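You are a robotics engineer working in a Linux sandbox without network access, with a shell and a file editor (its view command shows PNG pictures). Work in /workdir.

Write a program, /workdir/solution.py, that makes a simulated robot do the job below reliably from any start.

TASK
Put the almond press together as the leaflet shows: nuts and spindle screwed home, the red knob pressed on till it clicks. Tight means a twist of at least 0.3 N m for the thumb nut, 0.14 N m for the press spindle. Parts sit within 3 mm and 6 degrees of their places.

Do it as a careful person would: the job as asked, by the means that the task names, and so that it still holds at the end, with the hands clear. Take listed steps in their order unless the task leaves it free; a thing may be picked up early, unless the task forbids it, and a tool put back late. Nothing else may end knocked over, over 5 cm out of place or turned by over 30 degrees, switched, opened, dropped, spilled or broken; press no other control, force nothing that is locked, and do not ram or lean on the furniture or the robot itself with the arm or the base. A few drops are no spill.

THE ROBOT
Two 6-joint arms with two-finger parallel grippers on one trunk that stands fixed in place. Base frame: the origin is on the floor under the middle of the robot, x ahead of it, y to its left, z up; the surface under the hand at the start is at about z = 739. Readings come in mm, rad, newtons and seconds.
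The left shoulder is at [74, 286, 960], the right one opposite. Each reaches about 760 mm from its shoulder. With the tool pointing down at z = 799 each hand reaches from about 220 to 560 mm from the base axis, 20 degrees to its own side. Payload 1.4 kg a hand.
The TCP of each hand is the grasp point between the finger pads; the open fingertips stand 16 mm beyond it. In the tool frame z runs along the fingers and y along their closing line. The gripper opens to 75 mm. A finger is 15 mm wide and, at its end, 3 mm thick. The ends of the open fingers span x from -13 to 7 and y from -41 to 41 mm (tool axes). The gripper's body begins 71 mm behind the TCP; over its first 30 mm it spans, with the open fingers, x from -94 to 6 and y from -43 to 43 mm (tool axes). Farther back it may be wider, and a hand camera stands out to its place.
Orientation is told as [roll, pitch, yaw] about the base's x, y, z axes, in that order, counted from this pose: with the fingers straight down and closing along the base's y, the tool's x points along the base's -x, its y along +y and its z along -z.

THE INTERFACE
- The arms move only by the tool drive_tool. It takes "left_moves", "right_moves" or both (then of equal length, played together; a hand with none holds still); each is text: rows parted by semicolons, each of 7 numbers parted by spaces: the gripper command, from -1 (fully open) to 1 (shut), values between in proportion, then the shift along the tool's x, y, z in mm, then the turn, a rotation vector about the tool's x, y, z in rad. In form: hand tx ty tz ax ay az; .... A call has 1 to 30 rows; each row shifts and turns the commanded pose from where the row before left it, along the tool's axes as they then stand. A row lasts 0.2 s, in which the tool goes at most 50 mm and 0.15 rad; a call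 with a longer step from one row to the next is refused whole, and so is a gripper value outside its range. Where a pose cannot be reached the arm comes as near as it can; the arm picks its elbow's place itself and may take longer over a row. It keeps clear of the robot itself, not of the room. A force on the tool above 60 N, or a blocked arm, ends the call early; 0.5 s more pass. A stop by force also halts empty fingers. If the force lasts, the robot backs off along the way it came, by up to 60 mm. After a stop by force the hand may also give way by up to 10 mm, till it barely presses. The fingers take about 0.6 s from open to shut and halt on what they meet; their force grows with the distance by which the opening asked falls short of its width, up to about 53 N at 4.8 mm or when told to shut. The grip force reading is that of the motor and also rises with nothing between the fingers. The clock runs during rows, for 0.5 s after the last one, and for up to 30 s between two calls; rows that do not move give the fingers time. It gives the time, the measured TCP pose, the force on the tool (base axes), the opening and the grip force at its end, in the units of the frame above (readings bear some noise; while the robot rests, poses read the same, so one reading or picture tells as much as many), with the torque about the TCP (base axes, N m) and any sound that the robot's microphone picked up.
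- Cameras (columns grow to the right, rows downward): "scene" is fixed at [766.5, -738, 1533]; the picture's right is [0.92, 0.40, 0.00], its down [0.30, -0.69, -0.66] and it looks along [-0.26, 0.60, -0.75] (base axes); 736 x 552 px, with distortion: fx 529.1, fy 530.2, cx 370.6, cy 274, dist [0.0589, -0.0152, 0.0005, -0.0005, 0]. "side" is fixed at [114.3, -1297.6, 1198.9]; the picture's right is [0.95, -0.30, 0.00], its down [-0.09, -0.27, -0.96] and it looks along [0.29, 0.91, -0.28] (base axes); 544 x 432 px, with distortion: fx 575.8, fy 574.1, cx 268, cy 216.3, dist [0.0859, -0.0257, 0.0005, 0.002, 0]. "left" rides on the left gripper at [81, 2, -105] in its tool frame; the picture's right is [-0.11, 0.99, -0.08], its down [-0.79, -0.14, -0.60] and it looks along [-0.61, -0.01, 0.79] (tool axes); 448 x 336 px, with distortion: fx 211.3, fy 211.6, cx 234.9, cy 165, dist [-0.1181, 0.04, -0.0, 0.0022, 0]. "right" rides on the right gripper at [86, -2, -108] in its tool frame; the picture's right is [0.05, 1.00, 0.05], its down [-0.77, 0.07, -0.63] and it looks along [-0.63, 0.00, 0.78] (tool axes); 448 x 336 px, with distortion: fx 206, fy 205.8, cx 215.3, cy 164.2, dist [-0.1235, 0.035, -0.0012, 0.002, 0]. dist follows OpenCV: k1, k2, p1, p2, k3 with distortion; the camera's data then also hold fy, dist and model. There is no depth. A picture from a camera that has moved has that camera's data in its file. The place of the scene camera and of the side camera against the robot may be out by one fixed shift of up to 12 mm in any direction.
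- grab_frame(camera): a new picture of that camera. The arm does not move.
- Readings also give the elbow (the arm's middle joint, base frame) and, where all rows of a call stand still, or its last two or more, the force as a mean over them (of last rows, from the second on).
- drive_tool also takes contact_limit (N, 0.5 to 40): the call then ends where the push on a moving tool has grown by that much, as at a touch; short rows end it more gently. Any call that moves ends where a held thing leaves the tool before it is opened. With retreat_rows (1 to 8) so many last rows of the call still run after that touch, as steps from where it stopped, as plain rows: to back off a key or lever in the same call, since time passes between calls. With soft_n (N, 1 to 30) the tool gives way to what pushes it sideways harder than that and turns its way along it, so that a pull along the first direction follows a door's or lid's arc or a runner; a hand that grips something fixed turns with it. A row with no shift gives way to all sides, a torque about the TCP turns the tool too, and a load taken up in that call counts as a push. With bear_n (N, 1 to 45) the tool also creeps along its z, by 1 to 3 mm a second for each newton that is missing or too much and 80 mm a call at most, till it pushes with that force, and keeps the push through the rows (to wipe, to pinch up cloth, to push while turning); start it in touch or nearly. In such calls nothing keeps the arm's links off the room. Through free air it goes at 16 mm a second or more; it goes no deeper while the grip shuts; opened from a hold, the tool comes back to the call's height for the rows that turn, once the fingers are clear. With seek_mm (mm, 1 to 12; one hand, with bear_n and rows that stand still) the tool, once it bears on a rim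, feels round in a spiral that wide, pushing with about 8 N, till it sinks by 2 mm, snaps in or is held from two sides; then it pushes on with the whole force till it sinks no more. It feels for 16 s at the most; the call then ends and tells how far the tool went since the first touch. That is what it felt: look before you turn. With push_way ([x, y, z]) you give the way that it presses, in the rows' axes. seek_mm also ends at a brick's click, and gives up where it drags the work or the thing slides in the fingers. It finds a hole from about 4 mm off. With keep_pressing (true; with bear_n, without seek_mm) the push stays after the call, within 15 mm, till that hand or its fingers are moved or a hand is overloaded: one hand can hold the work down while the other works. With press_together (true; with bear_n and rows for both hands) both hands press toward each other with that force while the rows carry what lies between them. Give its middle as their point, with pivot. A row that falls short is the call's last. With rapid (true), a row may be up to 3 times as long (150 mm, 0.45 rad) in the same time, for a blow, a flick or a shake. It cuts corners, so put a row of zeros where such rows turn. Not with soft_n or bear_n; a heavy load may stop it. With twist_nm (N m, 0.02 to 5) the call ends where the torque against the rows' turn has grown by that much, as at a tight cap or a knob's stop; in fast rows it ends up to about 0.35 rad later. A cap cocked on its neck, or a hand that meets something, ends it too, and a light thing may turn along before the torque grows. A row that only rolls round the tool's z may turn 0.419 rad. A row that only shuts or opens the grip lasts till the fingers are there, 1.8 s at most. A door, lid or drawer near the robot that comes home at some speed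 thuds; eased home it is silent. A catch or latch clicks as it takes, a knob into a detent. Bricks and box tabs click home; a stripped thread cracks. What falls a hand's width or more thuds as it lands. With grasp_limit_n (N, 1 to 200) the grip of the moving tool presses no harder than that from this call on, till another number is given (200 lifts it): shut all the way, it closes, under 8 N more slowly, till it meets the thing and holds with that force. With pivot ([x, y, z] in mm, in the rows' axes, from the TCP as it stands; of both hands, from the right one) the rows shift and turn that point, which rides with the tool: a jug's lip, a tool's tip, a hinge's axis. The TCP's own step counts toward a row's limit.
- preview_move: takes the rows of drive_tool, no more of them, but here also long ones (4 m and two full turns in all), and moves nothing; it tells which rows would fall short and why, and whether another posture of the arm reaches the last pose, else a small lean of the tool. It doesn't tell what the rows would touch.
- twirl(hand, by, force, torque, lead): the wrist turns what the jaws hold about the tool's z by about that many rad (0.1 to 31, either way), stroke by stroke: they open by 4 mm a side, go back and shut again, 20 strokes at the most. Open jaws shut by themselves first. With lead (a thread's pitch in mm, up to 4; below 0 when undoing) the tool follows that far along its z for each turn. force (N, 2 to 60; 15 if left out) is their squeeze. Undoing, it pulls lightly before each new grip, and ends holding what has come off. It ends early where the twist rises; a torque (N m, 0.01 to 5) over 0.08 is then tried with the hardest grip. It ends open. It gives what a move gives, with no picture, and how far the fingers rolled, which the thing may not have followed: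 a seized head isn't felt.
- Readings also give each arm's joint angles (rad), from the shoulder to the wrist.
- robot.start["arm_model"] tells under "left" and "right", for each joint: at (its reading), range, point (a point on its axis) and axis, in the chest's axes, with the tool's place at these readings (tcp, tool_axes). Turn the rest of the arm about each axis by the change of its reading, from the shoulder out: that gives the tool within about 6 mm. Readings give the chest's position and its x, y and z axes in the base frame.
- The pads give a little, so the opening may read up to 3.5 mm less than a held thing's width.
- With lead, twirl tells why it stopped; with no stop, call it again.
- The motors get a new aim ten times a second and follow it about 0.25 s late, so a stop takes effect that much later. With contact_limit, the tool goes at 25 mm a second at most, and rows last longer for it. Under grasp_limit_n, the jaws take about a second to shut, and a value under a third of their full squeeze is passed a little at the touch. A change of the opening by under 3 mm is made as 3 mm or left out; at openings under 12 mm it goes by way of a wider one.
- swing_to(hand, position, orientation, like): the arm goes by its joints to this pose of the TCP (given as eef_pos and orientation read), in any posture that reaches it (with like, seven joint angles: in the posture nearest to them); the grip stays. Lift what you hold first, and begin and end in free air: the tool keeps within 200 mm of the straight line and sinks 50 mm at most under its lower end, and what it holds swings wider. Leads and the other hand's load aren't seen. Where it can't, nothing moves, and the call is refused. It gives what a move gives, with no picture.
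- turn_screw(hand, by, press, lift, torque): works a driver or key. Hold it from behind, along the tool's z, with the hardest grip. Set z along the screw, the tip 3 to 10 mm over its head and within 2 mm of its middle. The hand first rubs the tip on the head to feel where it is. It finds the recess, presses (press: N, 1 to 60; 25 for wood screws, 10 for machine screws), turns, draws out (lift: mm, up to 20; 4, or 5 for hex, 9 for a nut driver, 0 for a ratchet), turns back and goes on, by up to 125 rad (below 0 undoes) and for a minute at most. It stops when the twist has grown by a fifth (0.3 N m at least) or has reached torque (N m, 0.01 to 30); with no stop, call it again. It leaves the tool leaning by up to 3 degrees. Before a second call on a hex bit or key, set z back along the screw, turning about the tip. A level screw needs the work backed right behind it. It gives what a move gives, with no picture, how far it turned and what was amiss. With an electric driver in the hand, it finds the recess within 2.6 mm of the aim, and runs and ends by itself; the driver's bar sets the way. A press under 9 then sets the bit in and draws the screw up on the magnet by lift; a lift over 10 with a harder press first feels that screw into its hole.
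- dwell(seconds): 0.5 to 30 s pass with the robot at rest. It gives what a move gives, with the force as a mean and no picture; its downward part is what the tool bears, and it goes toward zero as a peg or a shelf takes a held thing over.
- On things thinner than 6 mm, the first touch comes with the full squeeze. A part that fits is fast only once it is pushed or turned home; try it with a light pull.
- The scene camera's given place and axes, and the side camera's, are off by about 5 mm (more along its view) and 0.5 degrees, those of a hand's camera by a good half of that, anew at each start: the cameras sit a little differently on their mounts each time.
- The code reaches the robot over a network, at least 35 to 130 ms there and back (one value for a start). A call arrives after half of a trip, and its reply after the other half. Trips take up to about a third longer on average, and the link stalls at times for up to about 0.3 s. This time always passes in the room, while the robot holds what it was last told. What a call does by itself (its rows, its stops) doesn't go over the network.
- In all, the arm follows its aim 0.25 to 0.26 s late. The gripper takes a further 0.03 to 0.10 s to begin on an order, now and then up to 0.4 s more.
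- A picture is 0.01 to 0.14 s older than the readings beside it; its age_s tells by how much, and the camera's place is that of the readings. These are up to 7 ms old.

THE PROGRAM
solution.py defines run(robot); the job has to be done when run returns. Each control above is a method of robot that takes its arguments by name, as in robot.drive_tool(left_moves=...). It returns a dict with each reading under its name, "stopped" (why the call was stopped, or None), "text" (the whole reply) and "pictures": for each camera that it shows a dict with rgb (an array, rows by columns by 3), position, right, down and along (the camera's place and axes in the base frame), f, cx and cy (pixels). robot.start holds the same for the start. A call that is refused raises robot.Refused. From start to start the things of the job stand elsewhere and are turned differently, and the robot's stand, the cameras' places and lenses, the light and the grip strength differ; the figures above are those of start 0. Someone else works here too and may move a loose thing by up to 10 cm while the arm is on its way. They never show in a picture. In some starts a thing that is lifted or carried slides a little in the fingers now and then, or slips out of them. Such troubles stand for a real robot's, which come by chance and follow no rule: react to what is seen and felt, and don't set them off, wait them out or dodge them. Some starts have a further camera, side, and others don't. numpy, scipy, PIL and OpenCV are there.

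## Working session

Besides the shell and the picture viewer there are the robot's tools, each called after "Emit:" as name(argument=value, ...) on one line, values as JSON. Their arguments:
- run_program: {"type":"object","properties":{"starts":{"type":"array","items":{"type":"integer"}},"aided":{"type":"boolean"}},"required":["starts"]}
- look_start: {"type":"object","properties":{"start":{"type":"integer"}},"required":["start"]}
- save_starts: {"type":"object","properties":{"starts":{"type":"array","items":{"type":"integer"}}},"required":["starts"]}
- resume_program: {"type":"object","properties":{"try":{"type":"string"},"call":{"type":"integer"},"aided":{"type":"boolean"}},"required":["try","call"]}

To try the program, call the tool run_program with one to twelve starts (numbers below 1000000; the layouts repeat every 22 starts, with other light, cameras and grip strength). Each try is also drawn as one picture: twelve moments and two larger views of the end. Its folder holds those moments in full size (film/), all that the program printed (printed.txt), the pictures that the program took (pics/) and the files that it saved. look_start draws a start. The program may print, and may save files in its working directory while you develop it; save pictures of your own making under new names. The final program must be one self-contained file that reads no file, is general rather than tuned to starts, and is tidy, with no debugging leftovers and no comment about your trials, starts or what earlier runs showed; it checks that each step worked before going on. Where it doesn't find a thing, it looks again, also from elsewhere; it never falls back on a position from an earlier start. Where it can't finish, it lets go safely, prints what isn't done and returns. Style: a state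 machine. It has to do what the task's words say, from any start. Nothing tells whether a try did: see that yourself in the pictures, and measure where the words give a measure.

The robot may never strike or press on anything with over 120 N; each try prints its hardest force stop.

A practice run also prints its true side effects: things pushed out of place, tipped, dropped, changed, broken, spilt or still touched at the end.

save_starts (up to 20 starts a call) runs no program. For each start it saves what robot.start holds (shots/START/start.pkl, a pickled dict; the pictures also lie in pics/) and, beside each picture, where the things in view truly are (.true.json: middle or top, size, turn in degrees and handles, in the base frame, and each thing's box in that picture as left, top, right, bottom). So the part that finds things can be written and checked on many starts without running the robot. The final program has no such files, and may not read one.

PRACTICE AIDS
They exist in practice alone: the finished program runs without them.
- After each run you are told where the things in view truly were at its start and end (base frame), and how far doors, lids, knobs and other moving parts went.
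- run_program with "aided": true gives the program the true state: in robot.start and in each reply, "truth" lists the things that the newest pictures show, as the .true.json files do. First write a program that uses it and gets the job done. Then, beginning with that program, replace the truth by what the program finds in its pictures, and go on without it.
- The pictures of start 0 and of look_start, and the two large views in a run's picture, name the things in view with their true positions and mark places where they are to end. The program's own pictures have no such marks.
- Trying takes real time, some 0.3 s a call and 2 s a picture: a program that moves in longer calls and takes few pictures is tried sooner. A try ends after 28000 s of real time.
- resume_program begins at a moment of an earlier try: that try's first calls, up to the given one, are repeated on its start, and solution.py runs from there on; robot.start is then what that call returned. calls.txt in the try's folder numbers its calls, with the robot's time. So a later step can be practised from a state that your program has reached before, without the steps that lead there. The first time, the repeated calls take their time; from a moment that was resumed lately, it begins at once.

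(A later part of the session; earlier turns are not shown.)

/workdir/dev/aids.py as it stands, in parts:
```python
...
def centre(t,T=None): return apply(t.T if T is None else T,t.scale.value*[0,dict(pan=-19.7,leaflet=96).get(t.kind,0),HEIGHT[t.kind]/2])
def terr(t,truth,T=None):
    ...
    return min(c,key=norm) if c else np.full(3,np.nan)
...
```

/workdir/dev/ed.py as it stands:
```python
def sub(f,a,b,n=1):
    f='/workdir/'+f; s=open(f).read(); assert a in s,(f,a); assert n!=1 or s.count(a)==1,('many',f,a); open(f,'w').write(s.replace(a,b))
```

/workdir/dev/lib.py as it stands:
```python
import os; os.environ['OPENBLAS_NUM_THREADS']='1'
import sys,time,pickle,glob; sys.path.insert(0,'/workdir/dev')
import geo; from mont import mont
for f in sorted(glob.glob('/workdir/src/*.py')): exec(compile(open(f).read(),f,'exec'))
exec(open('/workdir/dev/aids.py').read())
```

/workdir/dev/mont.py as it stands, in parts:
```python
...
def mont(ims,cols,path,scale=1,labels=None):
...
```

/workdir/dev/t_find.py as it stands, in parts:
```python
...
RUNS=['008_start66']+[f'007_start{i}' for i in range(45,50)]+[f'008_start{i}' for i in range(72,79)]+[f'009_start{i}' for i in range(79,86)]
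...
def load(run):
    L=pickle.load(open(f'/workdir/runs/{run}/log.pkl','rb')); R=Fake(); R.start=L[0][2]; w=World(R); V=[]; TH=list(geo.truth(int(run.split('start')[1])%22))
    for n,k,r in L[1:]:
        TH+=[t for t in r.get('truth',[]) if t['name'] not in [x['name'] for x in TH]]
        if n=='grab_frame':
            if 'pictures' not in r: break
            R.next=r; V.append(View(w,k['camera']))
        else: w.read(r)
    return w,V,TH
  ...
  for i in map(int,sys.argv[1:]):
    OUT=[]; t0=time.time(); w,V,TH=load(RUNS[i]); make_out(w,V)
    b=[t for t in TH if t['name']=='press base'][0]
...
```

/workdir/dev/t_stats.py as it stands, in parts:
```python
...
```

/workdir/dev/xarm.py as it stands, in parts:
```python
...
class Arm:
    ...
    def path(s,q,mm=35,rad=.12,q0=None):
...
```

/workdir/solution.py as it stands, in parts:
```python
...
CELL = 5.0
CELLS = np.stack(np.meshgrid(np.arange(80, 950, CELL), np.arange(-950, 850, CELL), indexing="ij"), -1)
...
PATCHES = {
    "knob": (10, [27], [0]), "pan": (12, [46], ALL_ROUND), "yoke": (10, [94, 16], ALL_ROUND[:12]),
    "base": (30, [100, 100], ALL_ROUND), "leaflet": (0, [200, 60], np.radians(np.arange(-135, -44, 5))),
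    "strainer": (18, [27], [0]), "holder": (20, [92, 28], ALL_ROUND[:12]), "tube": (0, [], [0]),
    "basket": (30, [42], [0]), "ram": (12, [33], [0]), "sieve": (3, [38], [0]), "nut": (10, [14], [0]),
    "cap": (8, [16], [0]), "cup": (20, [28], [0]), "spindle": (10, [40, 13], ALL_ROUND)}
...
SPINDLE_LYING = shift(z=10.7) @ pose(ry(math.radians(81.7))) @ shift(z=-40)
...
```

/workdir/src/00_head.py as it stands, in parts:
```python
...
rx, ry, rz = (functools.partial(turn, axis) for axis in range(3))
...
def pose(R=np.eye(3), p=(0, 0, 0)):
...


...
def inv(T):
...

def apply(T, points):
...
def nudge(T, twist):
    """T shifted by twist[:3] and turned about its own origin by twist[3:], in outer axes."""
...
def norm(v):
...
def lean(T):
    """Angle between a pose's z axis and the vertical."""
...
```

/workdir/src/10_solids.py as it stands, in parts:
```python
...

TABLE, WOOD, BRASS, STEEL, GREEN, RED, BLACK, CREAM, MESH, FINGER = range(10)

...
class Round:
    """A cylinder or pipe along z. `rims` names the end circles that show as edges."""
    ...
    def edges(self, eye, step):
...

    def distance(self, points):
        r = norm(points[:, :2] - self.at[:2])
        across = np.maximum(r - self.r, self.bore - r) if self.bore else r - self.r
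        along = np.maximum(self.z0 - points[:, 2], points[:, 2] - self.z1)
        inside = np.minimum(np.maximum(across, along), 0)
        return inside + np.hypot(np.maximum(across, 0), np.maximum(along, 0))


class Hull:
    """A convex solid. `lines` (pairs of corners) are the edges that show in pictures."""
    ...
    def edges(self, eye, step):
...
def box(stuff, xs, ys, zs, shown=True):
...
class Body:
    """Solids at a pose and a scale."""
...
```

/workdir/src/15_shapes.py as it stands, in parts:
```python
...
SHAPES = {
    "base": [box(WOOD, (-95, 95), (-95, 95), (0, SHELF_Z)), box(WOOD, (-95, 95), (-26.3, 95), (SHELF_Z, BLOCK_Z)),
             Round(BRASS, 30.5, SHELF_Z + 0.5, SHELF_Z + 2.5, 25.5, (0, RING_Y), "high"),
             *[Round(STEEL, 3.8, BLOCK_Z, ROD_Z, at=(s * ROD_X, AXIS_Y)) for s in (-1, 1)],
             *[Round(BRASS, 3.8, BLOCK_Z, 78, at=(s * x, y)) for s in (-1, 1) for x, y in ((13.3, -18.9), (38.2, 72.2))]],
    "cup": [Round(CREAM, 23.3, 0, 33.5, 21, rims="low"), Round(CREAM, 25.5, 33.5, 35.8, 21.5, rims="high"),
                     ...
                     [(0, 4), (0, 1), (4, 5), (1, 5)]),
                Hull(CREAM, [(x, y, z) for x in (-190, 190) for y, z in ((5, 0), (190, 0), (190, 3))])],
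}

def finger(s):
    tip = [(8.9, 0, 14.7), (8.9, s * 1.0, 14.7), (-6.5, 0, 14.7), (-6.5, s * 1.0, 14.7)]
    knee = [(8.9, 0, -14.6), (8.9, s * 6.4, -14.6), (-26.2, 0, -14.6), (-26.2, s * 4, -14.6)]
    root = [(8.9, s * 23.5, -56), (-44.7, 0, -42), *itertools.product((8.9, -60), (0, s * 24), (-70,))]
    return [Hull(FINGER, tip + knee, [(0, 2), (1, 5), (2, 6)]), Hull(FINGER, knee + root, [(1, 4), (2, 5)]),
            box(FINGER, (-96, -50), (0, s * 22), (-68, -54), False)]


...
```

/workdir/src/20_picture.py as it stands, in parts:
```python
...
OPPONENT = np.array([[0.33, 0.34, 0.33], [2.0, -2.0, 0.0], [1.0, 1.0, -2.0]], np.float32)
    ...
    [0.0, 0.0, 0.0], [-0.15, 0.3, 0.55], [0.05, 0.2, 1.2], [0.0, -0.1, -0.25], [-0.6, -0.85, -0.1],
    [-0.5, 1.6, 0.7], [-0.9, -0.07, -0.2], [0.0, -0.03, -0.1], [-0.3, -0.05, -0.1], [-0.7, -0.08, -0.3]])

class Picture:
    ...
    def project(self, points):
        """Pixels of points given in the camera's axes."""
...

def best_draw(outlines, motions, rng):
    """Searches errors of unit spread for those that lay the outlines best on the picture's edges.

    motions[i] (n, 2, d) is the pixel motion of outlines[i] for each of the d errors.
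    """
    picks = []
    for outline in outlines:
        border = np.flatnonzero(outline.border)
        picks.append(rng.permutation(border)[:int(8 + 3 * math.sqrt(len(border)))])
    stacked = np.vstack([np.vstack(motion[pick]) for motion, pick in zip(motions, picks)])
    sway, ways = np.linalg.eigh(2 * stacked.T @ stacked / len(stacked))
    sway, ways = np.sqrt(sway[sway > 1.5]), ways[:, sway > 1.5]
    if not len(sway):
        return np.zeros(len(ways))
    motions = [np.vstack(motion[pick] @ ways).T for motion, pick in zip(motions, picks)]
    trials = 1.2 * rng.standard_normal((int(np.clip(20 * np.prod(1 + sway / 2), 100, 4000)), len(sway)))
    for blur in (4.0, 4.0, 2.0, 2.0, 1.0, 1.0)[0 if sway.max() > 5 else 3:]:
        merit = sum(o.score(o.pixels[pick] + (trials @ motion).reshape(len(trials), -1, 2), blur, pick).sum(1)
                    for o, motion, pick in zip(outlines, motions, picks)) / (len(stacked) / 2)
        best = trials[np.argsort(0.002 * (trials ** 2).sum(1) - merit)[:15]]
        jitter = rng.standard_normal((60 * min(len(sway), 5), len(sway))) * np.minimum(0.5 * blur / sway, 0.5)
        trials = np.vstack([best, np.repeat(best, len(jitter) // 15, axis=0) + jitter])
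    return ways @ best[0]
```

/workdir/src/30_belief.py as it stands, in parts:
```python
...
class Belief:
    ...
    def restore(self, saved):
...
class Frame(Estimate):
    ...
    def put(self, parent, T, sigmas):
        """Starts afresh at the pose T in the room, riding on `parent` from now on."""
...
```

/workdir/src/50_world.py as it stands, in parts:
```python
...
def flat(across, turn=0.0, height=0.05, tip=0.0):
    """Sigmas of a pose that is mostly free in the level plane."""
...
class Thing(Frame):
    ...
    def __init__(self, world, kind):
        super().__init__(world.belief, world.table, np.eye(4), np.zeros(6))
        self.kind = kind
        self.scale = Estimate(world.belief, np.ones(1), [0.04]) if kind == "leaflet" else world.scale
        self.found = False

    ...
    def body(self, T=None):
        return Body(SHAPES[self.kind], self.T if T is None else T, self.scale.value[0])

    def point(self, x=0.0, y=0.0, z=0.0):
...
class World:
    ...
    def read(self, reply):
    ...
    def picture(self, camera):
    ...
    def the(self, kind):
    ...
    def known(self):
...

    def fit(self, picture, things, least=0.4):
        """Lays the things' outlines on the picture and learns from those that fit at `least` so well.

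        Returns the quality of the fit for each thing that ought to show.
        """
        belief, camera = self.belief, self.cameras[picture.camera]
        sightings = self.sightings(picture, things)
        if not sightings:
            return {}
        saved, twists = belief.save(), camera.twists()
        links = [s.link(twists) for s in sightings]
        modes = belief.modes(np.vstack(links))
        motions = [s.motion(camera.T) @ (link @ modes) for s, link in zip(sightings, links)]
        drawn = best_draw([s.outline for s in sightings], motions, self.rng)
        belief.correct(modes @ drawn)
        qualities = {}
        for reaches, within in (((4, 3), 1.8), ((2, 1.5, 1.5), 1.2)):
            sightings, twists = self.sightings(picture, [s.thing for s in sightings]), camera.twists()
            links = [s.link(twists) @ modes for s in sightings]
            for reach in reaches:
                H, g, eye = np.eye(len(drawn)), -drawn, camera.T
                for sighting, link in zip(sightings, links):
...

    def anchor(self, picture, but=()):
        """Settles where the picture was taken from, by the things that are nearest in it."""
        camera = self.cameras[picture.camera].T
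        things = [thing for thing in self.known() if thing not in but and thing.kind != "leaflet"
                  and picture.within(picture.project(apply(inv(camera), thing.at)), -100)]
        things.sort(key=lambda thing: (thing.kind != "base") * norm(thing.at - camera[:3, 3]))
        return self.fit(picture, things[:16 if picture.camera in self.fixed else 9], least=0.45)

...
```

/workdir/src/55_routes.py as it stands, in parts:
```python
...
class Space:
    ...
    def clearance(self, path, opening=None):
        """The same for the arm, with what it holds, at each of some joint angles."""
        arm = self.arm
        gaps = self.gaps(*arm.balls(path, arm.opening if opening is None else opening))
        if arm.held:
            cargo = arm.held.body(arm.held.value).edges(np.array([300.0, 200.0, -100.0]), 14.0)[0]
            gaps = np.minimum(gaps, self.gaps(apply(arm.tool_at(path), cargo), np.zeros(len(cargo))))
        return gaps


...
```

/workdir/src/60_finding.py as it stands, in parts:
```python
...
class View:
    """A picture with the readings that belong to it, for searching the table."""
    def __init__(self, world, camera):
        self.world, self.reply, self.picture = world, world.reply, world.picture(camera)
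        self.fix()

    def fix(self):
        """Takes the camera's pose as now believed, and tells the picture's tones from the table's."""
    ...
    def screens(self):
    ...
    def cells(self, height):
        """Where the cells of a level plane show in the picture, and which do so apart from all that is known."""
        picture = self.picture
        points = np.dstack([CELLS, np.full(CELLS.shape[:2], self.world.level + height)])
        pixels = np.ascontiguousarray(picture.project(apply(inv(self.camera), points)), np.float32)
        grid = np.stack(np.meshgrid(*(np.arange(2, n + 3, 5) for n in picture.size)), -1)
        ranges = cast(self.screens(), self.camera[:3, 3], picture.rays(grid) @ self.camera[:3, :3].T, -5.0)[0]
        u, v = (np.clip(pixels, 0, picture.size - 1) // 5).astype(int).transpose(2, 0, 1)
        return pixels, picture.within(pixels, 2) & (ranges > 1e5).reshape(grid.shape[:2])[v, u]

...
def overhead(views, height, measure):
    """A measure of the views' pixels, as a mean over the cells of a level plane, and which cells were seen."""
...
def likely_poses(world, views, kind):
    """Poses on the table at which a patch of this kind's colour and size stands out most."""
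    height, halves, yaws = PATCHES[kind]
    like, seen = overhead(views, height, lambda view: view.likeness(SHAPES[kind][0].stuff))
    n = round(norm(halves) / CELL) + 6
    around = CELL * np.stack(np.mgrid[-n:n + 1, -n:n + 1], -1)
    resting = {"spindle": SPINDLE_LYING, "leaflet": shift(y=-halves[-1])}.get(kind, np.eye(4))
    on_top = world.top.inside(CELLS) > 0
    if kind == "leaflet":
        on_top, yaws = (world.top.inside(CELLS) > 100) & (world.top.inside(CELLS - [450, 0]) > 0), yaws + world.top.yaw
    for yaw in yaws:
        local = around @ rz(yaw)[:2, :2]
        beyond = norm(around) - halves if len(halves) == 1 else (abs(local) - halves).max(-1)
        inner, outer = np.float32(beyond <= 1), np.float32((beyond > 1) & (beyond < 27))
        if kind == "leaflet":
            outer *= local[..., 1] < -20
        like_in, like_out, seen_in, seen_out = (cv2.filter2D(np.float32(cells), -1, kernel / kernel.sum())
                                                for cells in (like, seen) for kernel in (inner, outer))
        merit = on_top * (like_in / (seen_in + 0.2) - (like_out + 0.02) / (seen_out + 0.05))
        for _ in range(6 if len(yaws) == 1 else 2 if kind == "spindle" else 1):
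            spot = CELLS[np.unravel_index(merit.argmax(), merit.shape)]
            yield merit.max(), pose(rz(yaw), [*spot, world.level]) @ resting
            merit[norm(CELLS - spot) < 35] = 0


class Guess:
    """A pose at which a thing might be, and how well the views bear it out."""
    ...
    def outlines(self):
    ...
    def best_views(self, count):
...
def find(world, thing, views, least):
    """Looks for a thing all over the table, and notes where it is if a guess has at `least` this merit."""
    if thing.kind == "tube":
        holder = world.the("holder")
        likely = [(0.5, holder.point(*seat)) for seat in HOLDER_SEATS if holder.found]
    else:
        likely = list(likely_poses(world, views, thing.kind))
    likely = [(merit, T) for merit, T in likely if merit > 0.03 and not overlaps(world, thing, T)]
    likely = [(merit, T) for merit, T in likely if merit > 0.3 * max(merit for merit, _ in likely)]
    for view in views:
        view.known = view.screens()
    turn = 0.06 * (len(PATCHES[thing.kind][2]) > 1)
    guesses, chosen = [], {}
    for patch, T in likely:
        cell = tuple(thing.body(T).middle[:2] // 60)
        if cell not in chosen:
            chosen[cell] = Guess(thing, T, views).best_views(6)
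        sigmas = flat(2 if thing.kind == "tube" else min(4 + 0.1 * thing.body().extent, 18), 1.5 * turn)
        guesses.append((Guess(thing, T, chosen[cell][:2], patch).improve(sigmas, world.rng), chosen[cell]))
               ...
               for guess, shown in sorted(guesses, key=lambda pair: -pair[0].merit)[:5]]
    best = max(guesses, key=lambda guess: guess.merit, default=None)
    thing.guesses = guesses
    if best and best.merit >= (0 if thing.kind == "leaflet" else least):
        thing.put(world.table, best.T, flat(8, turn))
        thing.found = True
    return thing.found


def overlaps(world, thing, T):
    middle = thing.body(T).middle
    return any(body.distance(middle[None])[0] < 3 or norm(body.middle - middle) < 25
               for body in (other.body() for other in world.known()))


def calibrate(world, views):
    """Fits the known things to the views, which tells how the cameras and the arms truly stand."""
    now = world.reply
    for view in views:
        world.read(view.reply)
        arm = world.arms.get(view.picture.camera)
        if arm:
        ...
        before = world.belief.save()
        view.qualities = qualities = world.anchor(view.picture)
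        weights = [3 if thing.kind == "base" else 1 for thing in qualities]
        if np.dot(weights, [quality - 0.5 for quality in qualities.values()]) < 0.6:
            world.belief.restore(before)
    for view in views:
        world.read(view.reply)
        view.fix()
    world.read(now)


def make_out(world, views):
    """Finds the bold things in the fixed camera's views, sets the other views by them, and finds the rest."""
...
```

```bash
cd /workdir && cat > /tmp/t.py <<'E'
exec(open('/workdir/dev/lib.py').read())
from scipy.optimize import least_squares
R=[]
for i in range(20):
    w,V,TH=pickle.load(open(f'/tmp/d{i}.pkl','rb')); v=V[0]; p=v.picture
    K=[t for t in w.known() if t.kind not in('spindle','leaflet') and norm(terr(t,TH))<45]
    uv=p.project(apply(inv(v.camera),np.array([centre(t) for t in K]))); P=np.array([centre(t)-terr(t,TH) for t in K])
    f=lambda x:(p.project(apply(inv(p.told@nudge(np.eye(4),x*[1,1,1,1e-3,1e-3,1e-3])),P))-uv).ravel()
    r=least_squares(f,np.zeros(6),loss='soft_l1'); R.append(r.x); print(i,r.x.round(0),np.median(abs(r.fun)).round(2),end=' ; ')
print(); print(np.mean(R,0),np.std(R,0))
E
python3 /tmp/t.py
```

```text
0 [-8.  7. 13. -3. -3.  4.] 0.2 ; 1 [-1.  2. 10.  1. -5. -6.] 0.18 ; 2 [-4.  7.  1.  4.  2. -3.] 0.13 ; 3 [ 11.   0.  -2. -10.  -0.   2.] 0.14 ; 4 [ 2. -2.  7. -4. -2. -1.] 0.1 ; 5 [-2.  7.  3. -2.  4.  4.] 0.17 ; 6 [  2.  10.   6. -10.   7.   9.] 0.17 ; 7 [ 1.  4. -3. -4.  0. 11.] 0.1 ; 8 [ 4.  0.  2.  8.  2. -3.] 0.09 ; 9 [-4.  5.  1. -9. -3.  7.] 0.08 ; 10 [-5.  6.  9.  3. -1. -1.] 0.11 ; 11 [-6.  4.  3.  7. 10. -5.] 0.23 ; 12 [ 2.  6.  4. -1. -1.  0.] 0.14 ; 13 [ -2.   0.  -2.   2. -12.   2.] 0.13 ; 14 [ -6.   4.  -5. -12.  -4.   1.] 0.14 ; 15 [ 0. -4. 14.  3. -5.  1.] 0.12 ; 16 [-3.  7. 12. 11.  7.  5.]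 0.11 ; 17 [-4.  3.  6.  5. -2.  3.] 0.1 ; 18 [ 0.  3.  3.  0.  6. -8.] 0.15 ; 19 [ -2.   7.   6. -12.  -7.   2.] 0.13 ; 
[-1.14  3.95  4.44 -1.06 -0.3   1.21] [4.3  3.42 5.22 6.68 5.12 4.77]
```

```bash
cd /workdir && python3 - <<'E'
import sys,re; sys.path.insert(0,'/workdir/dev')
from ed import sub
f='src/20_picture.py'
sub(f,'def best_draw(outlines, motions, rng):','def best_draw(outlines, motions, rng, roam=np.inf):')
sub(f,'for each of the d errors.\n','for each of the d errors.\n    The search spreads by `roam` pixels at most.\n')
sub(f,'''    trials = 1.2 * rng.standard_normal((int(np.clip(20 * np.prod(1 + sway / 2), 100, 4000)), len(sway)))
    for blur in (4.0, 4.0, 2.0, 2.0, 1.0, 1.0)[0 if sway.max() > 5 else 3:]:''','''    roams = np.minimum(sway, roam)
    trials = 1.2 * roams / sway * rng.standard_normal((int(np.clip(20 * np.prod(1 + roams / 2), 100, 4000)), len(sway)))
    for blur in (4.0, 4.0, 2.0, 2.0, 1.0, 1.0)[0 if roams.max() > 5 else 3:]:''')
sub(f,'    if not len(sway):','    if not len(sway) or not roam:')
f='src/50_world.py'
sub(f,'def fit(self, picture, things, least=0.4):','def fit(self, picture, things, least=0.4, roam=np.inf):')
sub(f,'motions, self.rng)','motions, self.rng, roam)')
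sub(f,'def anchor(self, picture, but=()):','def anchor(self, picture, but=(), roam=np.inf):')
sub(f,'else 9], least=0.45)','else 9], 0.45, roam)')
f='src/60_finding.py'
sub(f,'thing.put(world.table, best.T, flat(8, turn))','thing.put(world.table, best.T, flat(60, turn))')
sub(f,'''world.picture(camera)
        self.fix()''','''world.picture(camera)
        self.settled = camera == "scene"
        self.fix()''')
sub(f,'view.qualities = qualities = world.anchor(view.picture)','view.qualities = qualities = world.anchor(view.picture, roam=0 if view.settled else np.inf)')
sub(f,'''            world.belief.restore(before)
''','''            world.belief.restore(before)
        else:
            view.settled = True
''')
sub(f,'''    now = world.reply
''','''    now = world.reply
    if any(view.settled for view in views if view.picture.camera != "scene"):
        world.belief.spread *= 2  # the same pictures must not count twice
''')
sub(f,'''    middle = thing.body(T).middle
    return any(body.distance(middle[None])[0] < 3 or norm(body.middle - middle) < 25
               for body in (other.body() for other in world.known()))
''','''    body = thing.body(T)
    points = body.middle[None] if thing.kind == "tube" else np.vstack([body.middle, body.skin()])
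    return any(other.distance(points).min() < 1 or norm(other.middle - body.middle) < 25
               for other in (other.body() for other in world.known()))
''')
sub(f,'if merit > 0.03 and not overlaps(world, thing, T)]','if merit > 0.03 and (thing.kind == "leaflet" or not overlaps(world, thing, T))]')
sub('src/10_solids.py','''    def distance(self, points):
        local =''','''    def skin(self, step=14.0):
        """Points spread along its edges."""
        return self.edges(apply(self.T, [300.0, 200.0, 100.0]), step)[0]

    def distance(self, points):
        local =''')
sub('src/55_routes.py','.edges(np.array([300.0, 200.0, -100.0]), 14.0)[0]','.skin()')
E
(python3 dev/t_find.py $(seq 0 2 19) & python3 dev/t_find.py $(seq 1 2 19); wait) 2>&1 | sort -n | sed 's/leaf .nan nan.//'; python3 dev/t_stats.py | grep " all"
```

```text
0 19s ds -0.001 z -1.8 err [ 5. -3.] [2.4 1.1] leaf [10. -7.] Qmin 0.74 missing [] wrong []
1 21s ds -0.004 z 1.5 err [-0. -3.] [1.8 1.7]  Qmin 0.81 missing ['basket'] wrong []
2 17s ds -0.003 z -0.3 err [6. 4.] [1.9 2.5] leaf [13.  2.] Qmin 0.71 missing [] wrong []
3 18s ds 0.003 z -0.2 err [-8.  1.] [4.2 1.5]  Qmin 0.81 missing [] wrong []
4 20s ds 0.001 z -0.6 err [-2. -2.] [3.5 1.8]  Qmin 0.84 missing ['cup'] wrong []
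5 19s ds -0.000 z 1.0 err [-3.  2.] [0.8 1.1]  Qmin 0.81 missing [] wrong []
6 20s ds 0.003 z -2.4 err [ 0. -1.] [0.7 1.6] leaf [ 5. -2.] Qmin 0.82 missing ['spindle'] wrong []
7 17s ds 0.003 z -3.7 err [-1.  1.] [48.9  2.4] leaf [21. -3.] Qmin 0.74 missing [] wrong ['spindle']
8 19s ds 0.010 z -8.5 err [-6. -1.] [2.5 2.6] leaf [-14.   8.] Qmin 0.81 missing ['sieve'] wrong []
9 18s ds 0.008 z -6.8 err [10.  1.] [1.2 3.1]  Qmin 0.85 missing ['cup'] wrong []
10 18s ds 0.013 z -6.0 err [1. 1.] [2.  3.4]  Qmin 0.80 missing [] wrong []
11 17s ds 0.015 z -6.4 err [3. 2.] [2.5 4.1]  Qmin 0.80 missing [] wrong []
12 19s ds 0.005 z -3.2 err [ 2. -0.] [3.  2.5]  Qmin 0.78 missing ['basket'] wrong []
13 17s ds 0.000 z -2.7 err [ 6. -2.] [2.2 2. ]  Qmin 0.63 missing [] wrong []
14 19s ds 0.002 z -5.6 err [ 4. -2.] [4.4 3.7]  Qmin 0.79 missing [] wrong []
15 17s ds 0.015 z -6.7 err [0. 2.] [3.9 4.6]  Qmin 0.67 missing [] wrong []
16 16s ds 0.009 z -3.3 err [ 5. -4.] [16.  70.3]  Qmin 0.79 missing [] wrong ['spindle']
17 19s ds 0.001 z -3.3 err [2. 2.] [0.7 2.1]  Qmin 0.75 missing [] wrong []
18 16s ds 0.006 z -2.1 err [-1.  1.] [74.1  9. ] leaf [-6.  8.] Qmin 0.80 missing [] wrong ['spindle']
19 17s ds 0.010 z -4.6 err [-2.  2.] [2.2 4.7]  Qmin 0.82 missing [] wrong []
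pan all 2 edge [0.63 0.65] patch [0.29 0.32] tot [0.72 0.77] | false [0 0] [0.]
yoke all 1 edge [0.39 0.39] patch [0.21 0.21] tot [0.45] | false [-0.06  0.07] [-0.04]
base all 9 edge [0.22 0.35] patch [0.23 0.25] tot [0.29 0.35 0.36] | false [0.15 0.25] [0.22 0.21]
strainer all 1 edge [0.43 0.43] patch [0.18 0.18] tot [0.48] | false [-0.18  0.07] [-0.16]
nut all 3 edge [0.29 0.35] patch [0.45 0.47] tot [0.42 0.5  0.55] | false [-0.04  0.17] [0.01]
leaflet all 6 edge [0.17 0.46] patch [0.26 0.39] tot [0.28 0.53 0.57] | false [0.29 0.32] [0.35 0.19]
holder all 20 edge [0.36 0.47] patch [0.34 0.42] tot [0.46 0.48 0.49] | false [0.33 0.3 ] [0.4  0.29 0.22]
tube all 50 edge [0.17 0.3 ] patch [0.5 0.5] tot [0.32 0.37 0.38] | false [0.  0.5] [0.15 0.15 0.15]
basket all 18 edge [0.46 0.54] patch [0.12 0.25] tot [0.53 0.53 0.55] | false [0.25 0.5 ] [0.35 0.34 0.33]
ram all 20 edge [0.43 0.52] patch [0.06 0.43] tot [0.48 0.5  0.54] | false [0.01 0.21] [0.07 0.06 0.04]
sieve all 19 edge [0.42 0.58] patch [0.22 0.39] tot [0.51 0.55 0.56] | false [0.45 0.4 ] [0.52 0.43 0.4 ]
cap all 20 edge [0.6  0.64] patch [0.49 0.59] tot [0.77 0.77 0.77] | false [0.26 0.29] [0.32 0.29 0.28]
cup all 20 edge [0.31 0.42] patch [0.18 0.28] tot [0.4  0.41 0.42] | false [0.35 0.31] [0.42 0.32 0.24]
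spindle all 38 edge [0.14 0.22] patch [0.24 0.35] tot [0.23 0.24 0.26] | false [0.3  0.41] [0.38 0.38 0.37]
```

```bash
cd /workdir && cat > /tmp/t.py <<'E'
exec(open('/workdir/dev/lib.py').read())
ims=[]
for i,k in ((1,'basket'),(12,'basket'),(4,'cup'),(9,'cup'),(8,'sieve'),(6,'spindle'),(7,'spindle'),(16,'spindle'),(18,'spindle')):
    w,V,TH=pickle.load(open(f'/tmp/d{i}.pkl','rb')); V=[v for v in V if v.picture.camera!='side']; t=w.the(k); t.found=False
    L=sorted(likely_poses(w,V,k),key=lambda p:-p[0])
    print(i,k,[(round(float(m),2),int(norm(terr(t,TH,T))),int(overlaps(w,t,T))) for m,T in L[:12:1 if k!='spindle' else 2]])
    a,seen=overhead(V,PATCHES[k][0],View.oddness); im=np.ascontiguousarray(np.uint8(255*np.dstack([a,a,a+~seen])))
    c=centre(t)-terr(t,TH); px=lambda p:tuple(np.int32((p[:2]-CELLS[0,0])[::-1]/CELL).tolist())
    cv2.circle(im,px(c),2,(0,255,0),-1)
    if k=='spindle': cv2.circle(im,px(centre(t)),2,(255,0,0),-1)
    ims.append(im[::-1,::-1])
mont(ims,3,'/workdir/v/a.png',1.3)
E
python3 /tmp/t.py
```

```text
1 basket [(0.24, 28, 1), (0.16, 853, 0), (0.14, 276, 1), (0.14, 251, 1), (0.14, 261, 1), (0.14, 882, 0)]
12 basket [(0.16, 549, 0), (0.14, 523, 0), (0.14, 577, 0), (0.12, 497, 0), (0.11, 355, 1), (0.1, 76, 1)]
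4 cup [(0.27, 410, 1), (0.24, 165, 1), (0.23, 6, 1), (0.2, 267, 1), (0.2, 399, 1), (0.19, 157, 1)]
9 cup [(0.25, 600, 1), (0.24, 369, 1), (0.23, 117, 0), (0.19, 450, 1), (0.19, 569, 1), (0.18, 499, 1)]
8 sieve [(0.28, 597, 1), (0.25, 209, 1), (0.24, 97, 1), (0.23, 205, 1), (0.23, 232, 1), (0.2, 14, 0)]
6 spindle [(0.31, 12, 0), (0.31, 12, 0), (0.31, 11, 0), (0.31, 546, 1), (0.3, 411, 1), (0.3, 264, 1)]
7 spindle [(0.36, 545, 1), (0.36, 541, 1), (0.34, 549, 1), (0.33, 546, 1), (0.32, 537, 1), (0.32, 438, 1)]
16 spindle [(0.37, 9, 0), (0.36, 9, 0), (0.31, 13, 0), (0.31, 172, 1), (0.31, 9, 0), (0.29, 166, 1)]
18 spindle [(0.41, 306, 1), (0.37, 306, 0), (0.33, 7, 0), (0.33, 321, 1), (0.3, 677, 0), (0.29, 675, 1)]
```

View /workdir/v/a.png

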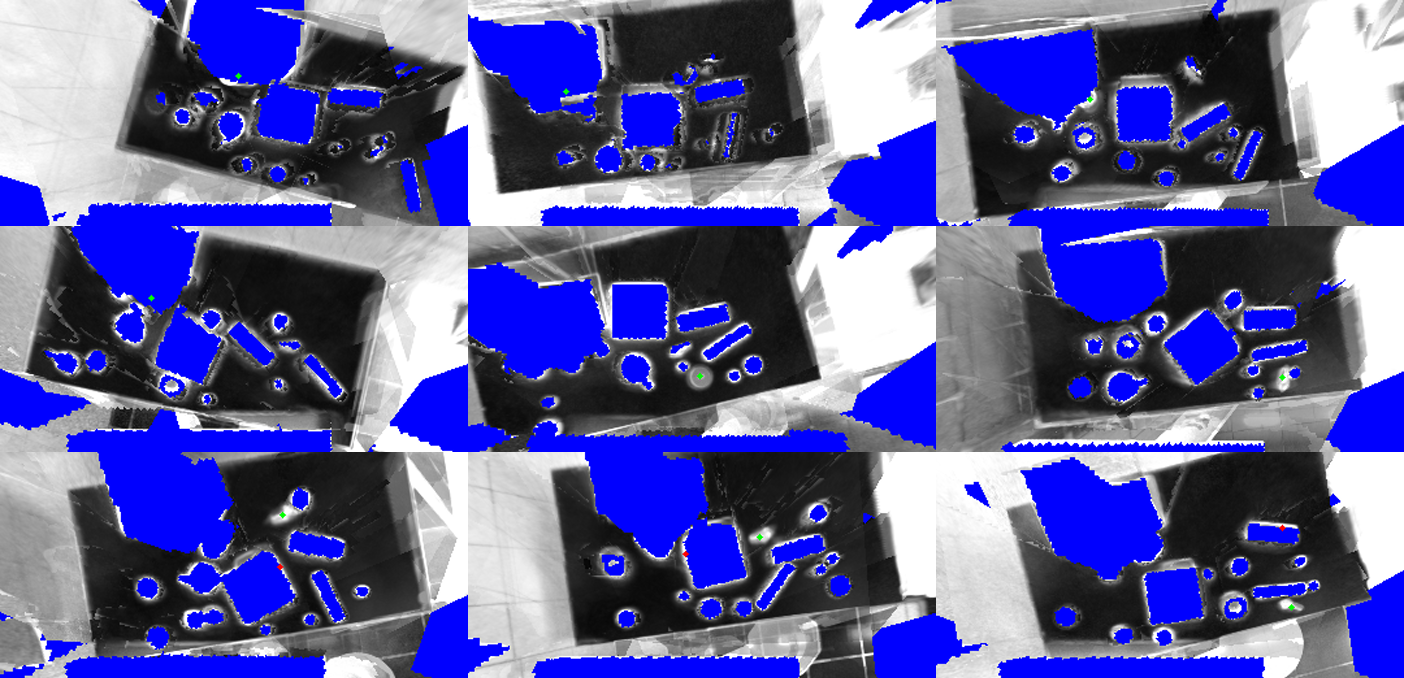

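```bash
cd /workdir && python3 - <<'E'
import sys,re; sys.path.insert(0,'/workdir/dev')
from ed import sub
sub('src/15_shapes.py','Hull(CREAM, [(x, y, z) for x in (-190, 190) for y, z in ((5, 0), (190, 0), (190, 3))])','box(CREAM, (-190, 190), (8, 190), (0, 2), False)')
f='src/60_finding.py'
sub(f,'.T, -5.0)[0]','.T, -9.0)[0]')
sub(f,'best = max(guesses, key=','best = max([guess for guess in guesses if not overlaps(world, thing, guess.T)],\n               key=')
sub(f,'(thing.kind == "leaflet" or not overlaps(world, thing, T))]','not overlaps(world, thing, T, -8)]')
sub(f,'def overlaps(world, thing, T):','def overlaps(world, thing, T, room=1.0):')
sub(f,'if thing.kind == "tube" else np.vstack','if thing.kind in ("tube", "leaflet") else np.vstack')
sub(f,'.min() < 1 or','.min() < room or')
sub(f,'like_in / (seen_in + 0.2)','like_in / (seen_in + 0.3)')
E
(python3 dev/t_find.py $(seq 0 2 19) & python3 dev/t_find.py $(seq 1 2 19); wait) 2>&1 | sort -n | grep -v "missing .. wrong ..$"; python3 dev/t_stats.py | grep " all"; python3 - <<'E'
import pickle,numpy as np
for i in range(20):
    o=[o for o in pickle.load(open(f'/tmp/o{i}.pkl','rb')) if o[0]=='spindle'][-1]; print(i,[(round(g[0]),round(float(g[1]),2),round(np.degrees(g[3]))) for g in o[4][:3]],end='; ')
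E
```

```text
0 25s ds -0.000 z -1.6 err [ 4. -3.] [ 3.6 47.7] leaf [ 9. -6.] Qmin 0.74 missing [] wrong ['spindle']
3 22s ds 0.004 z -0.4 err [-8.  1.] [0.4 1.1] leaf [nan nan] Qmin 0.80 missing ['spindle'] wrong []
6 27s ds 0.002 z -2.1 err [-0. -1.] [0.6 1.5] leaf [ 4. -1.] Qmin 0.82 missing ['spindle'] wrong []
9 25s ds 0.007 z -6.4 err [10.  0.] [1.2 2.7] leaf [nan nan] Qmin 0.84 missing ['cup'] wrong []
11 27s ds 0.014 z -5.2 err [3. 3.] [122.1 194.7] leaf [nan nan] Qmin 0.80 missing [] wrong ['spindle']
16 21s ds 0.009 z -3.5 err [ 5. -4.] [ 8.4 49.7] leaf [nan nan] Qmin 0.82 missing [] wrong ['spindle']
pan all 4 edge [0.63 0.67] patch [0.24 0.29] tot [0.71 0.74 0.77] | false [0 0] [0.]
yoke all 1 edge [0.39 0.39] patch [0.18 0.18] tot [0.44] | false [0 0] [0.]
base all 11 edge [0.28 0.36] patch [0.18 0.21] tot [0.34 0.35 0.41] | false [0.09 0.28] [0.18 0.15 0.15]
strainer all 1 edge [0.44 0.44] patch [0.15 0.15] tot [0.48] | false [-0.21  0.06] [-0.19]
nut all 5 edge [0.29 0.35] patch [0.4  0.42] tot [0.41 0.42 0.49] | false [-0.04  0.15] [0.01]
leaflet all 6 edge [0.28 0.46] patch [0.2  0.36] tot [0.38 0.52 0.55] | false [0.29 0.36] [0.33 0.21]
holder all 20 edge [0.35 0.47] patch [0.31 0.37] tot [0.45 0.47 0.48] | false [0.29 0.28] [0.36 0.2  0.15]
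tube all 49 edge [0.17 0.3 ] patch [0.5 0.5] tot [0.32 0.37 0.38] | false [0.  0.5] [0.15 0.15 0.14]
basket all 21 edge [0.26 0.53] patch [0.08 0.16] tot [0.32 0.47 0.52] | false [0.3  0.38] [0.35 0.33 0.33]
ram all 20 edge [0.34 0.52] patch [0.27 0.4 ] tot [0.43 0.53 0.54] | false [0.02 0.19] [0.06 0.05 0.04]
sieve all 20 edge [0.41 0.55] patch [0.17 0.36] tot [0.49 0.53 0.56] | false [0.47 0.33] [0.51 0.45 0.39]
cap all 20 edge [0.6  0.64] patch [0.4  0.55] tot [0.75 0.76 0.77] | false [0.34 0.43] [0.4  0.27 0.25]
cup all 21 edge [0.3  0.42] patch [0.16 0.23] tot [0.37 0.38 0.39] | false [0.37 0.26] [0.4  0.4  0.35]
spindle all 39 edge [0.13 0.21] patch [0.09 0.31] tot [0.18 0.21 0.24] | false [0.28 0.32] [0.36 0.34 0.34]
0 [(199, 0.23, 37), (15, 0.21, 123), (260, 0.18, 38)]; 1 [(367, 0.25, 106), (19, 0.2, 57), (13, 0.18, 122)]; 2 [(174, 0.24, 122), (14, 0.2, 130), (172, 0.2, 58)]; 3 [(242, 0.18, 121), (12, 0.15, 135), (236, 0.16, 125)]; 4 [(11, 0.24, 123), (14, 0.21, 116), (12, 0.23, 122)]; 5 [(1, 0.3, 119), (250, 0.27, 103), (5, 0.24, 133)]; 6 [(394, 0.18, 2), (24, 0.13, 55), (400, 0.11, 167)]; 7 [(12, 0.19, 128), (208, 0.15, 38), (15, 0.13, 138)]; 8 [(9, 0.23, 131), (259, 0.19, 12), (315, 0.15, 160)]; 9 [(13, 0.23, 121), (2, 0.19, 129), (4, 0.21, 135)]; 10 [(9, 0.22, 120), (353, 0.2, 59), (5, 0.19, 33)]; 11 [(954, 0.28, 18), (12, 0.21, 131), (12, 0.2, 134)]; 12 [(134, 0.24, 135), (17, 0.2, 133), (14, 0.19, 134)]; 13 [(10, 0.21, 120), (10, 0.2, 128), (342, 0.21, 10)]; 14 [(19, 0.26, 109), (16, 0.2, 123), (585, 0.22, 152)]; 15 [(17, 0.21, 133), (18, 0.22, 140), (16, 0.19, 131)]; 16 [(210, 0.26, 59), (9, 0.21, 121), (11, 0.2, 135)]; 17 [(5, 0.25, 117), (9, 0.2, 123), (263, 0.21, 29)]; 18 [(301, 0.26, 60), (7, 0.23, 128), (302, 0.22, 115)]; 19 [(12, 0.21, 127), (12, 0.21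, 126), (205, 0.23, 22)]; 
```

```bash
cd /workdir && cat > /tmp/t.py <<'E'
exec(open('/workdir/dev/lib.py').read())
ims=[]
for i in (0,3,6,11,17,18):
    w,V,TH=pickle.load(open(f'/tmp/d{i}.pkl','rb')); V=[v for v in V if v.picture.camera!='side']; t=w.the('spindle'); t.found=False
    x=[x for x in TH if x['name']=='press spindle'][0]; 
    if i==0: print(x)
    near=sorted([o for o in w.known() if o.kind not in('holder','leaflet')],key=lambda o:norm(o.at-x['centre']))[:3]; off=np.mean([terr(o,TH) for o in near],0)
    T=pose(rz(np.radians(x['yaw']+125*int(sys.argv[1]))),[*(x['centre']+off)[:2],w.level])@SPINDLE_LYING
    for v in V: v.known=v.screens()
    g=Guess(t,T,V); O=g.outlines()
    for v in g.best_views(4):
        c=v.picture.project(apply(inv(v.camera),centre(t,T))); z=4; M=np.array([[z,0,110-z*c[0]],[0,z,110-z*c[1]]])
        im=cv2.warpAffine(np.uint8(np.clip(v.picture.rgb-12,0,255)),M,(220,220),flags=cv2.INTER_CUBIC)
        for u in O[v].pixels: cv2.circle(im,tuple(np.rint(M@[*u,1]).astype(int)),1,(0,255,255),-1)
        ims.append(im)
mont(ims,6,'/workdir/v/a.png')
E
python3 /tmp/t.py -1
```

```text
{'name': 'press spindle', 'centre': [643.0, -159.0, 750.0], 'size': [27.0, 27.0, 80.0], 'yaw': -49.0, 'tilt': 82, 'foot_top_z': [728.0, 771.0], 'box': [330, 238, 337, 253]}
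```

View /workdir/v/a.png

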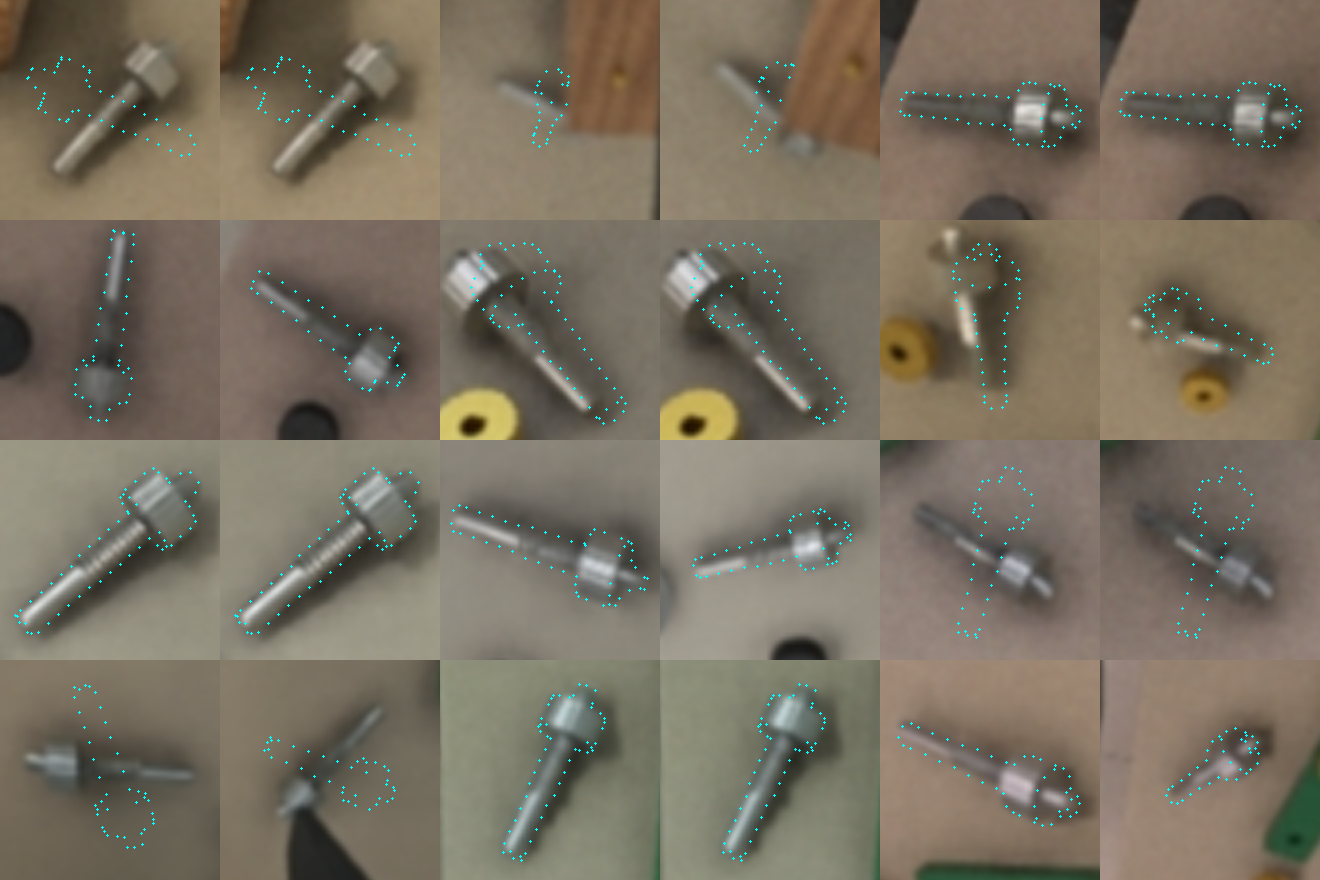

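```bash
cd /workdir && python3 - <<'E'
import sys,re; sys.path.insert(0,'/workdir/dev')
from ed import sub
sub('src/10_solids.py','MESH, FINGER = range(10)','MESH, FINGER, SHINE = range(11)')
sub('src/20_picture.py','[-0.7, -0.08, -0.3]])','[-0.7, -0.08, -0.3],\n    [0.55, -0.08, -0.3]])')
sub('src/15_shapes.py','''

def finger(s):''','''# The flanks of the lying spindle mirror the table, so only a bright core of it shows.
SPINDLE_CORE = [Round(SHINE, 3.2, 1, 56, rims="low"), Round(SHINE, 8, 56, 69), Round(SHINE, 2.8, 69, 78, rims="high")]


def finger(s):''')
sub('src/50_world.py','''        return Body(SHAPES[self.kind], self.T if T is None else T, self.scale.value[0])
''','''        T = self.T if T is None else T
        lying = self.kind == "spindle" and self.parent is self.table and lean(T) > 1
        return Body(SPINDLE_CORE if lying else SHAPES[self.kind], T, self.scale.value[0])
''')
sub('src/50_world.py','self.kind = kind\n','self.kind, self.table = kind, world.table\n')
f='src/60_finding.py'
sub(f,'range(6 if len(yaws) == 1 else 2 if','range(8 if len(yaws) == 1 else 3 if')
sub('dev/t_find.py',"t0=time.time(); w,V,TH=load(RUNS[i]); make_out(w,V)","t0=time.time(); w,V,TH=load(RUNS[i]); make_out(w,V)")
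sub('dev/t_find.py',"        TH+=[t for t in r.get('truth',[]) if t['name'] not in [x['name'] for x in TH]]","        if any(t['name']=='press spindle' for t in r.get('truth',[])): TH=[t for t in TH if t['name']!='press spindle']\n        TH+=[t for t in r.get('truth',[]) if t['name'] not in [x['name'] for x in TH]]")
E
(python3 dev/t_find.py $(seq 0 2 19) & python3 dev/t_find.py $(seq 1 2 19); wait) 2>&1 | sort -n | grep -v "missing .. wrong ..$"; python3 dev/t_stats.py | grep "spindle all"; python3 - <<'E'
import pickle,numpy as np
for i in range(20):
    o=[o for o in pickle.load(open(f'/tmp/o{i}.pkl','rb')) if o[0]=='spindle'][-1]; print(i,[(round(g[0]),round(float(g[1]),2),round(np.degrees(g[3]))) for g in o[4][:2]],end='; ')
E
```

```text
0 24s ds -0.000 z -1.7 err [ 5. -3.] [1.  1.2] leaf [ 8. -9.] Qmin 0.80 missing ['spindle'] wrong []
1 25s ds -0.002 z -0.4 err [ 0. -3.] [0.9 0.5] leaf [nan nan] Qmin 0.85 missing ['spindle'] wrong []
2 24s ds -0.002 z -1.2 err [5. 3.] [0.4 1.2] leaf [13.  1.] Qmin 0.76 missing ['spindle'] wrong []
3 21s ds 0.004 z -0.4 err [-8.  1.] [0.4 1.1] leaf [nan nan] Qmin 0.80 missing ['spindle'] wrong []
4 22s ds 0.001 z -0.7 err [-2. -2.] [0.7 1.6] leaf [nan nan] Qmin 0.84 missing ['cup', 'spindle'] wrong []
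5 23s ds -0.000 z 1.0 err [-4.  2.] [0.8 0.8] leaf [nan nan] Qmin 0.81 missing ['spindle'] wrong []
6 25s ds 0.003 z -2.4 err [ 0. -1.] [0.7 1.6] leaf [ 5. -1.] Qmin 0.82 missing ['spindle'] wrong []
7 27s ds 0.003 z -3.7 err [-2.  2.] [1.3 1.1] leaf [11. -7.] Qmin 0.83 missing ['spindle'] wrong []
9 28s ds 0.007 z -6.1 err [11.  1.] [1.3 2.7] leaf [nan nan] Qmin 0.85 missing ['cup', 'spindle'] wrong []
10 26s ds 0.013 z -5.8 err [1. 2.] [1.6 3.4] leaf [nan nan] Qmin 0.82 missing ['spindle'] wrong []
11 26s ds 0.015 z -5.5 err [3. 3.] [2.1 3.2] leaf [nan nan] Qmin 0.80 missing ['spindle'] wrong []
12 32s ds 0.006 z -3.8 err [3. 0.] [0.9 1.5] leaf [nan nan] Qmin 0.78 missing ['spindle'] wrong []
14 32s ds 0.003 z -6.0 err [ 3. -3.] [1.3 2.1] leaf [nan nan] Qmin 0.79 missing ['spindle'] wrong []
15 31s ds 0.012 z -5.0 err [-0.  1.] [2.  3.4] leaf [nan nan] Qmin 0.73 missing ['spindle'] wrong []
16 28s ds 0.009 z -3.5 err [ 5. -5.] [1.  2.6] leaf [nan nan] Qmin 0.83 missing ['spindle'] wrong []
17 34s ds 0.003 z -3.7 err [3. 2.] [0.7 2. ] leaf [nan nan] Qmin 0.79 missing ['spindle'] wrong []
19 33s ds 0.012 z -5.4 err [-2.  3.] [1.1 4.2] leaf [nan nan] Qmin 0.83 missing ['spindle'] wrong []
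spindle all 38 edge [-0.15  0.04] patch [0.2  0.31] tot [-0.07 -0.05 -0.03] | false [0.13 0.34] [0.17 0.17 0.15]
0 [(5, 0.15, 125), (5, 0.03, 50)]; 1 [(6, 0.02, 128), (6, 0.0, 125)]; 2 [(170, 0.05, 119), (164, 0.02, 63)]; 3 [(13, 0.1, 123), (558, 0.1, 51)]; 4 [(2, 0.13, 127), (1, 0.15, 125)]; 5 [(4, 0.01, 126), (372, 0.0, 79)]; 6 [(7, 0.03, 97), (239, 0.04, 175)]; 7 [(1, 0.05, 126), (4, -0.04, 65)]; 8 [(7, 0.17, 130), (7, 0.16, 130)]; 9 [(12, 0.04, 127), (607, -0.08, 94)]; 10 [(4, 0.03, 118), (327, -0.05, 70)]; 11 [(3, 0.13, 126), (3, 0.13, 125)]; 12 [(6, 0.09, 131), (4, 0.02, 134)]; 13 [(5, 0.23, 126), (7, 0.23, 127)]; 14 [(8, -0.0, 176), (7, -0.03, 176)]; 15 [(3, 0.09, 108), (3, 0.08, 108)]; 16 [(166, -0.09, 115), (16, -0.14, 74)]; 17 [(15, -0.02, 60), (13, -0.08, 46)]; 18 [(2, 0.19, 127), (3, 0.15, 124)]; 19 [(742, -0.0, 166), (236, -0.05, 137)]; 
```

```bash
cd /workdir && cat > /tmp/t.py <<'E'
exec(open('/workdir/dev/lib.py').read())
ims=[]
def meas(p,mm):
    tone=np.log(p.rgb)@OPPONENT.T; L=np.ascontiguousarray(tone[...,0]); G=lambda a,s:cv2.GaussianBlur(a,(0,0),s)
    A=G(abs(L-G(L,max(1.2,1.8/mm))),max(1,1.5/mm))
    k=int(16/mm)*2+1; K=cv2.getStructuringElement(cv2.MORPH_ELLIPSE,(k,k)); B=L-cv2.morphologyEx(L,cv2.MORPH_OPEN,K)
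    return A/(A+.025),B/(B+.25)
for i in (1,2,3,5,6,14,16,17,19):
    w,V,TH=pickle.load(open(f'/tmp/d{i}.pkl','rb')); V=[v for v in V if v.picture.camera!='side'][:-1]; t=w.the('spindle'); t.found=False
    x=[x for x in TH if x['name']=='press spindle'][0]; 
    near=sorted([o for o in w.known() if o.kind not in('holder','leaflet')],key=lambda o:norm(o.at-x['centre']))[:3]; off=np.mean([terr(o,TH) for o in near],0)
    T=pose(rz(np.radians(x['yaw']+125)),[*(x['centre']+off)[:2],w.level])@SPINDLE_LYING
    for v in V: v.known=v.screens()
    g=Guess(t,T,V); O=g.outlines()
    for v in (g.best_views(2)*2)[:2]:
        c=v.picture.project(apply(inv(v.camera),centre(t,T))); z=O[v].pixel*1.1; M=np.array([[z,0,60-z*c[0]],[0,z,60-z*c[1]]])
        ims.append(cv2.warpAffine(np.uint8(np.clip(v.picture.rgb-12,0,255)),M,(120,120),flags=cv2.INTER_CUBIC))
        for m in meas(v.picture,O[v].pixel)[:1]: ims.append(np.dstack([cv2.warpAffine(np.uint8(255*m),M,(120,120))]*3))
mont(ims,12,'/workdir/v/a.png')
E
python3 /tmp/t.py -1
```

```text
(no output)
```

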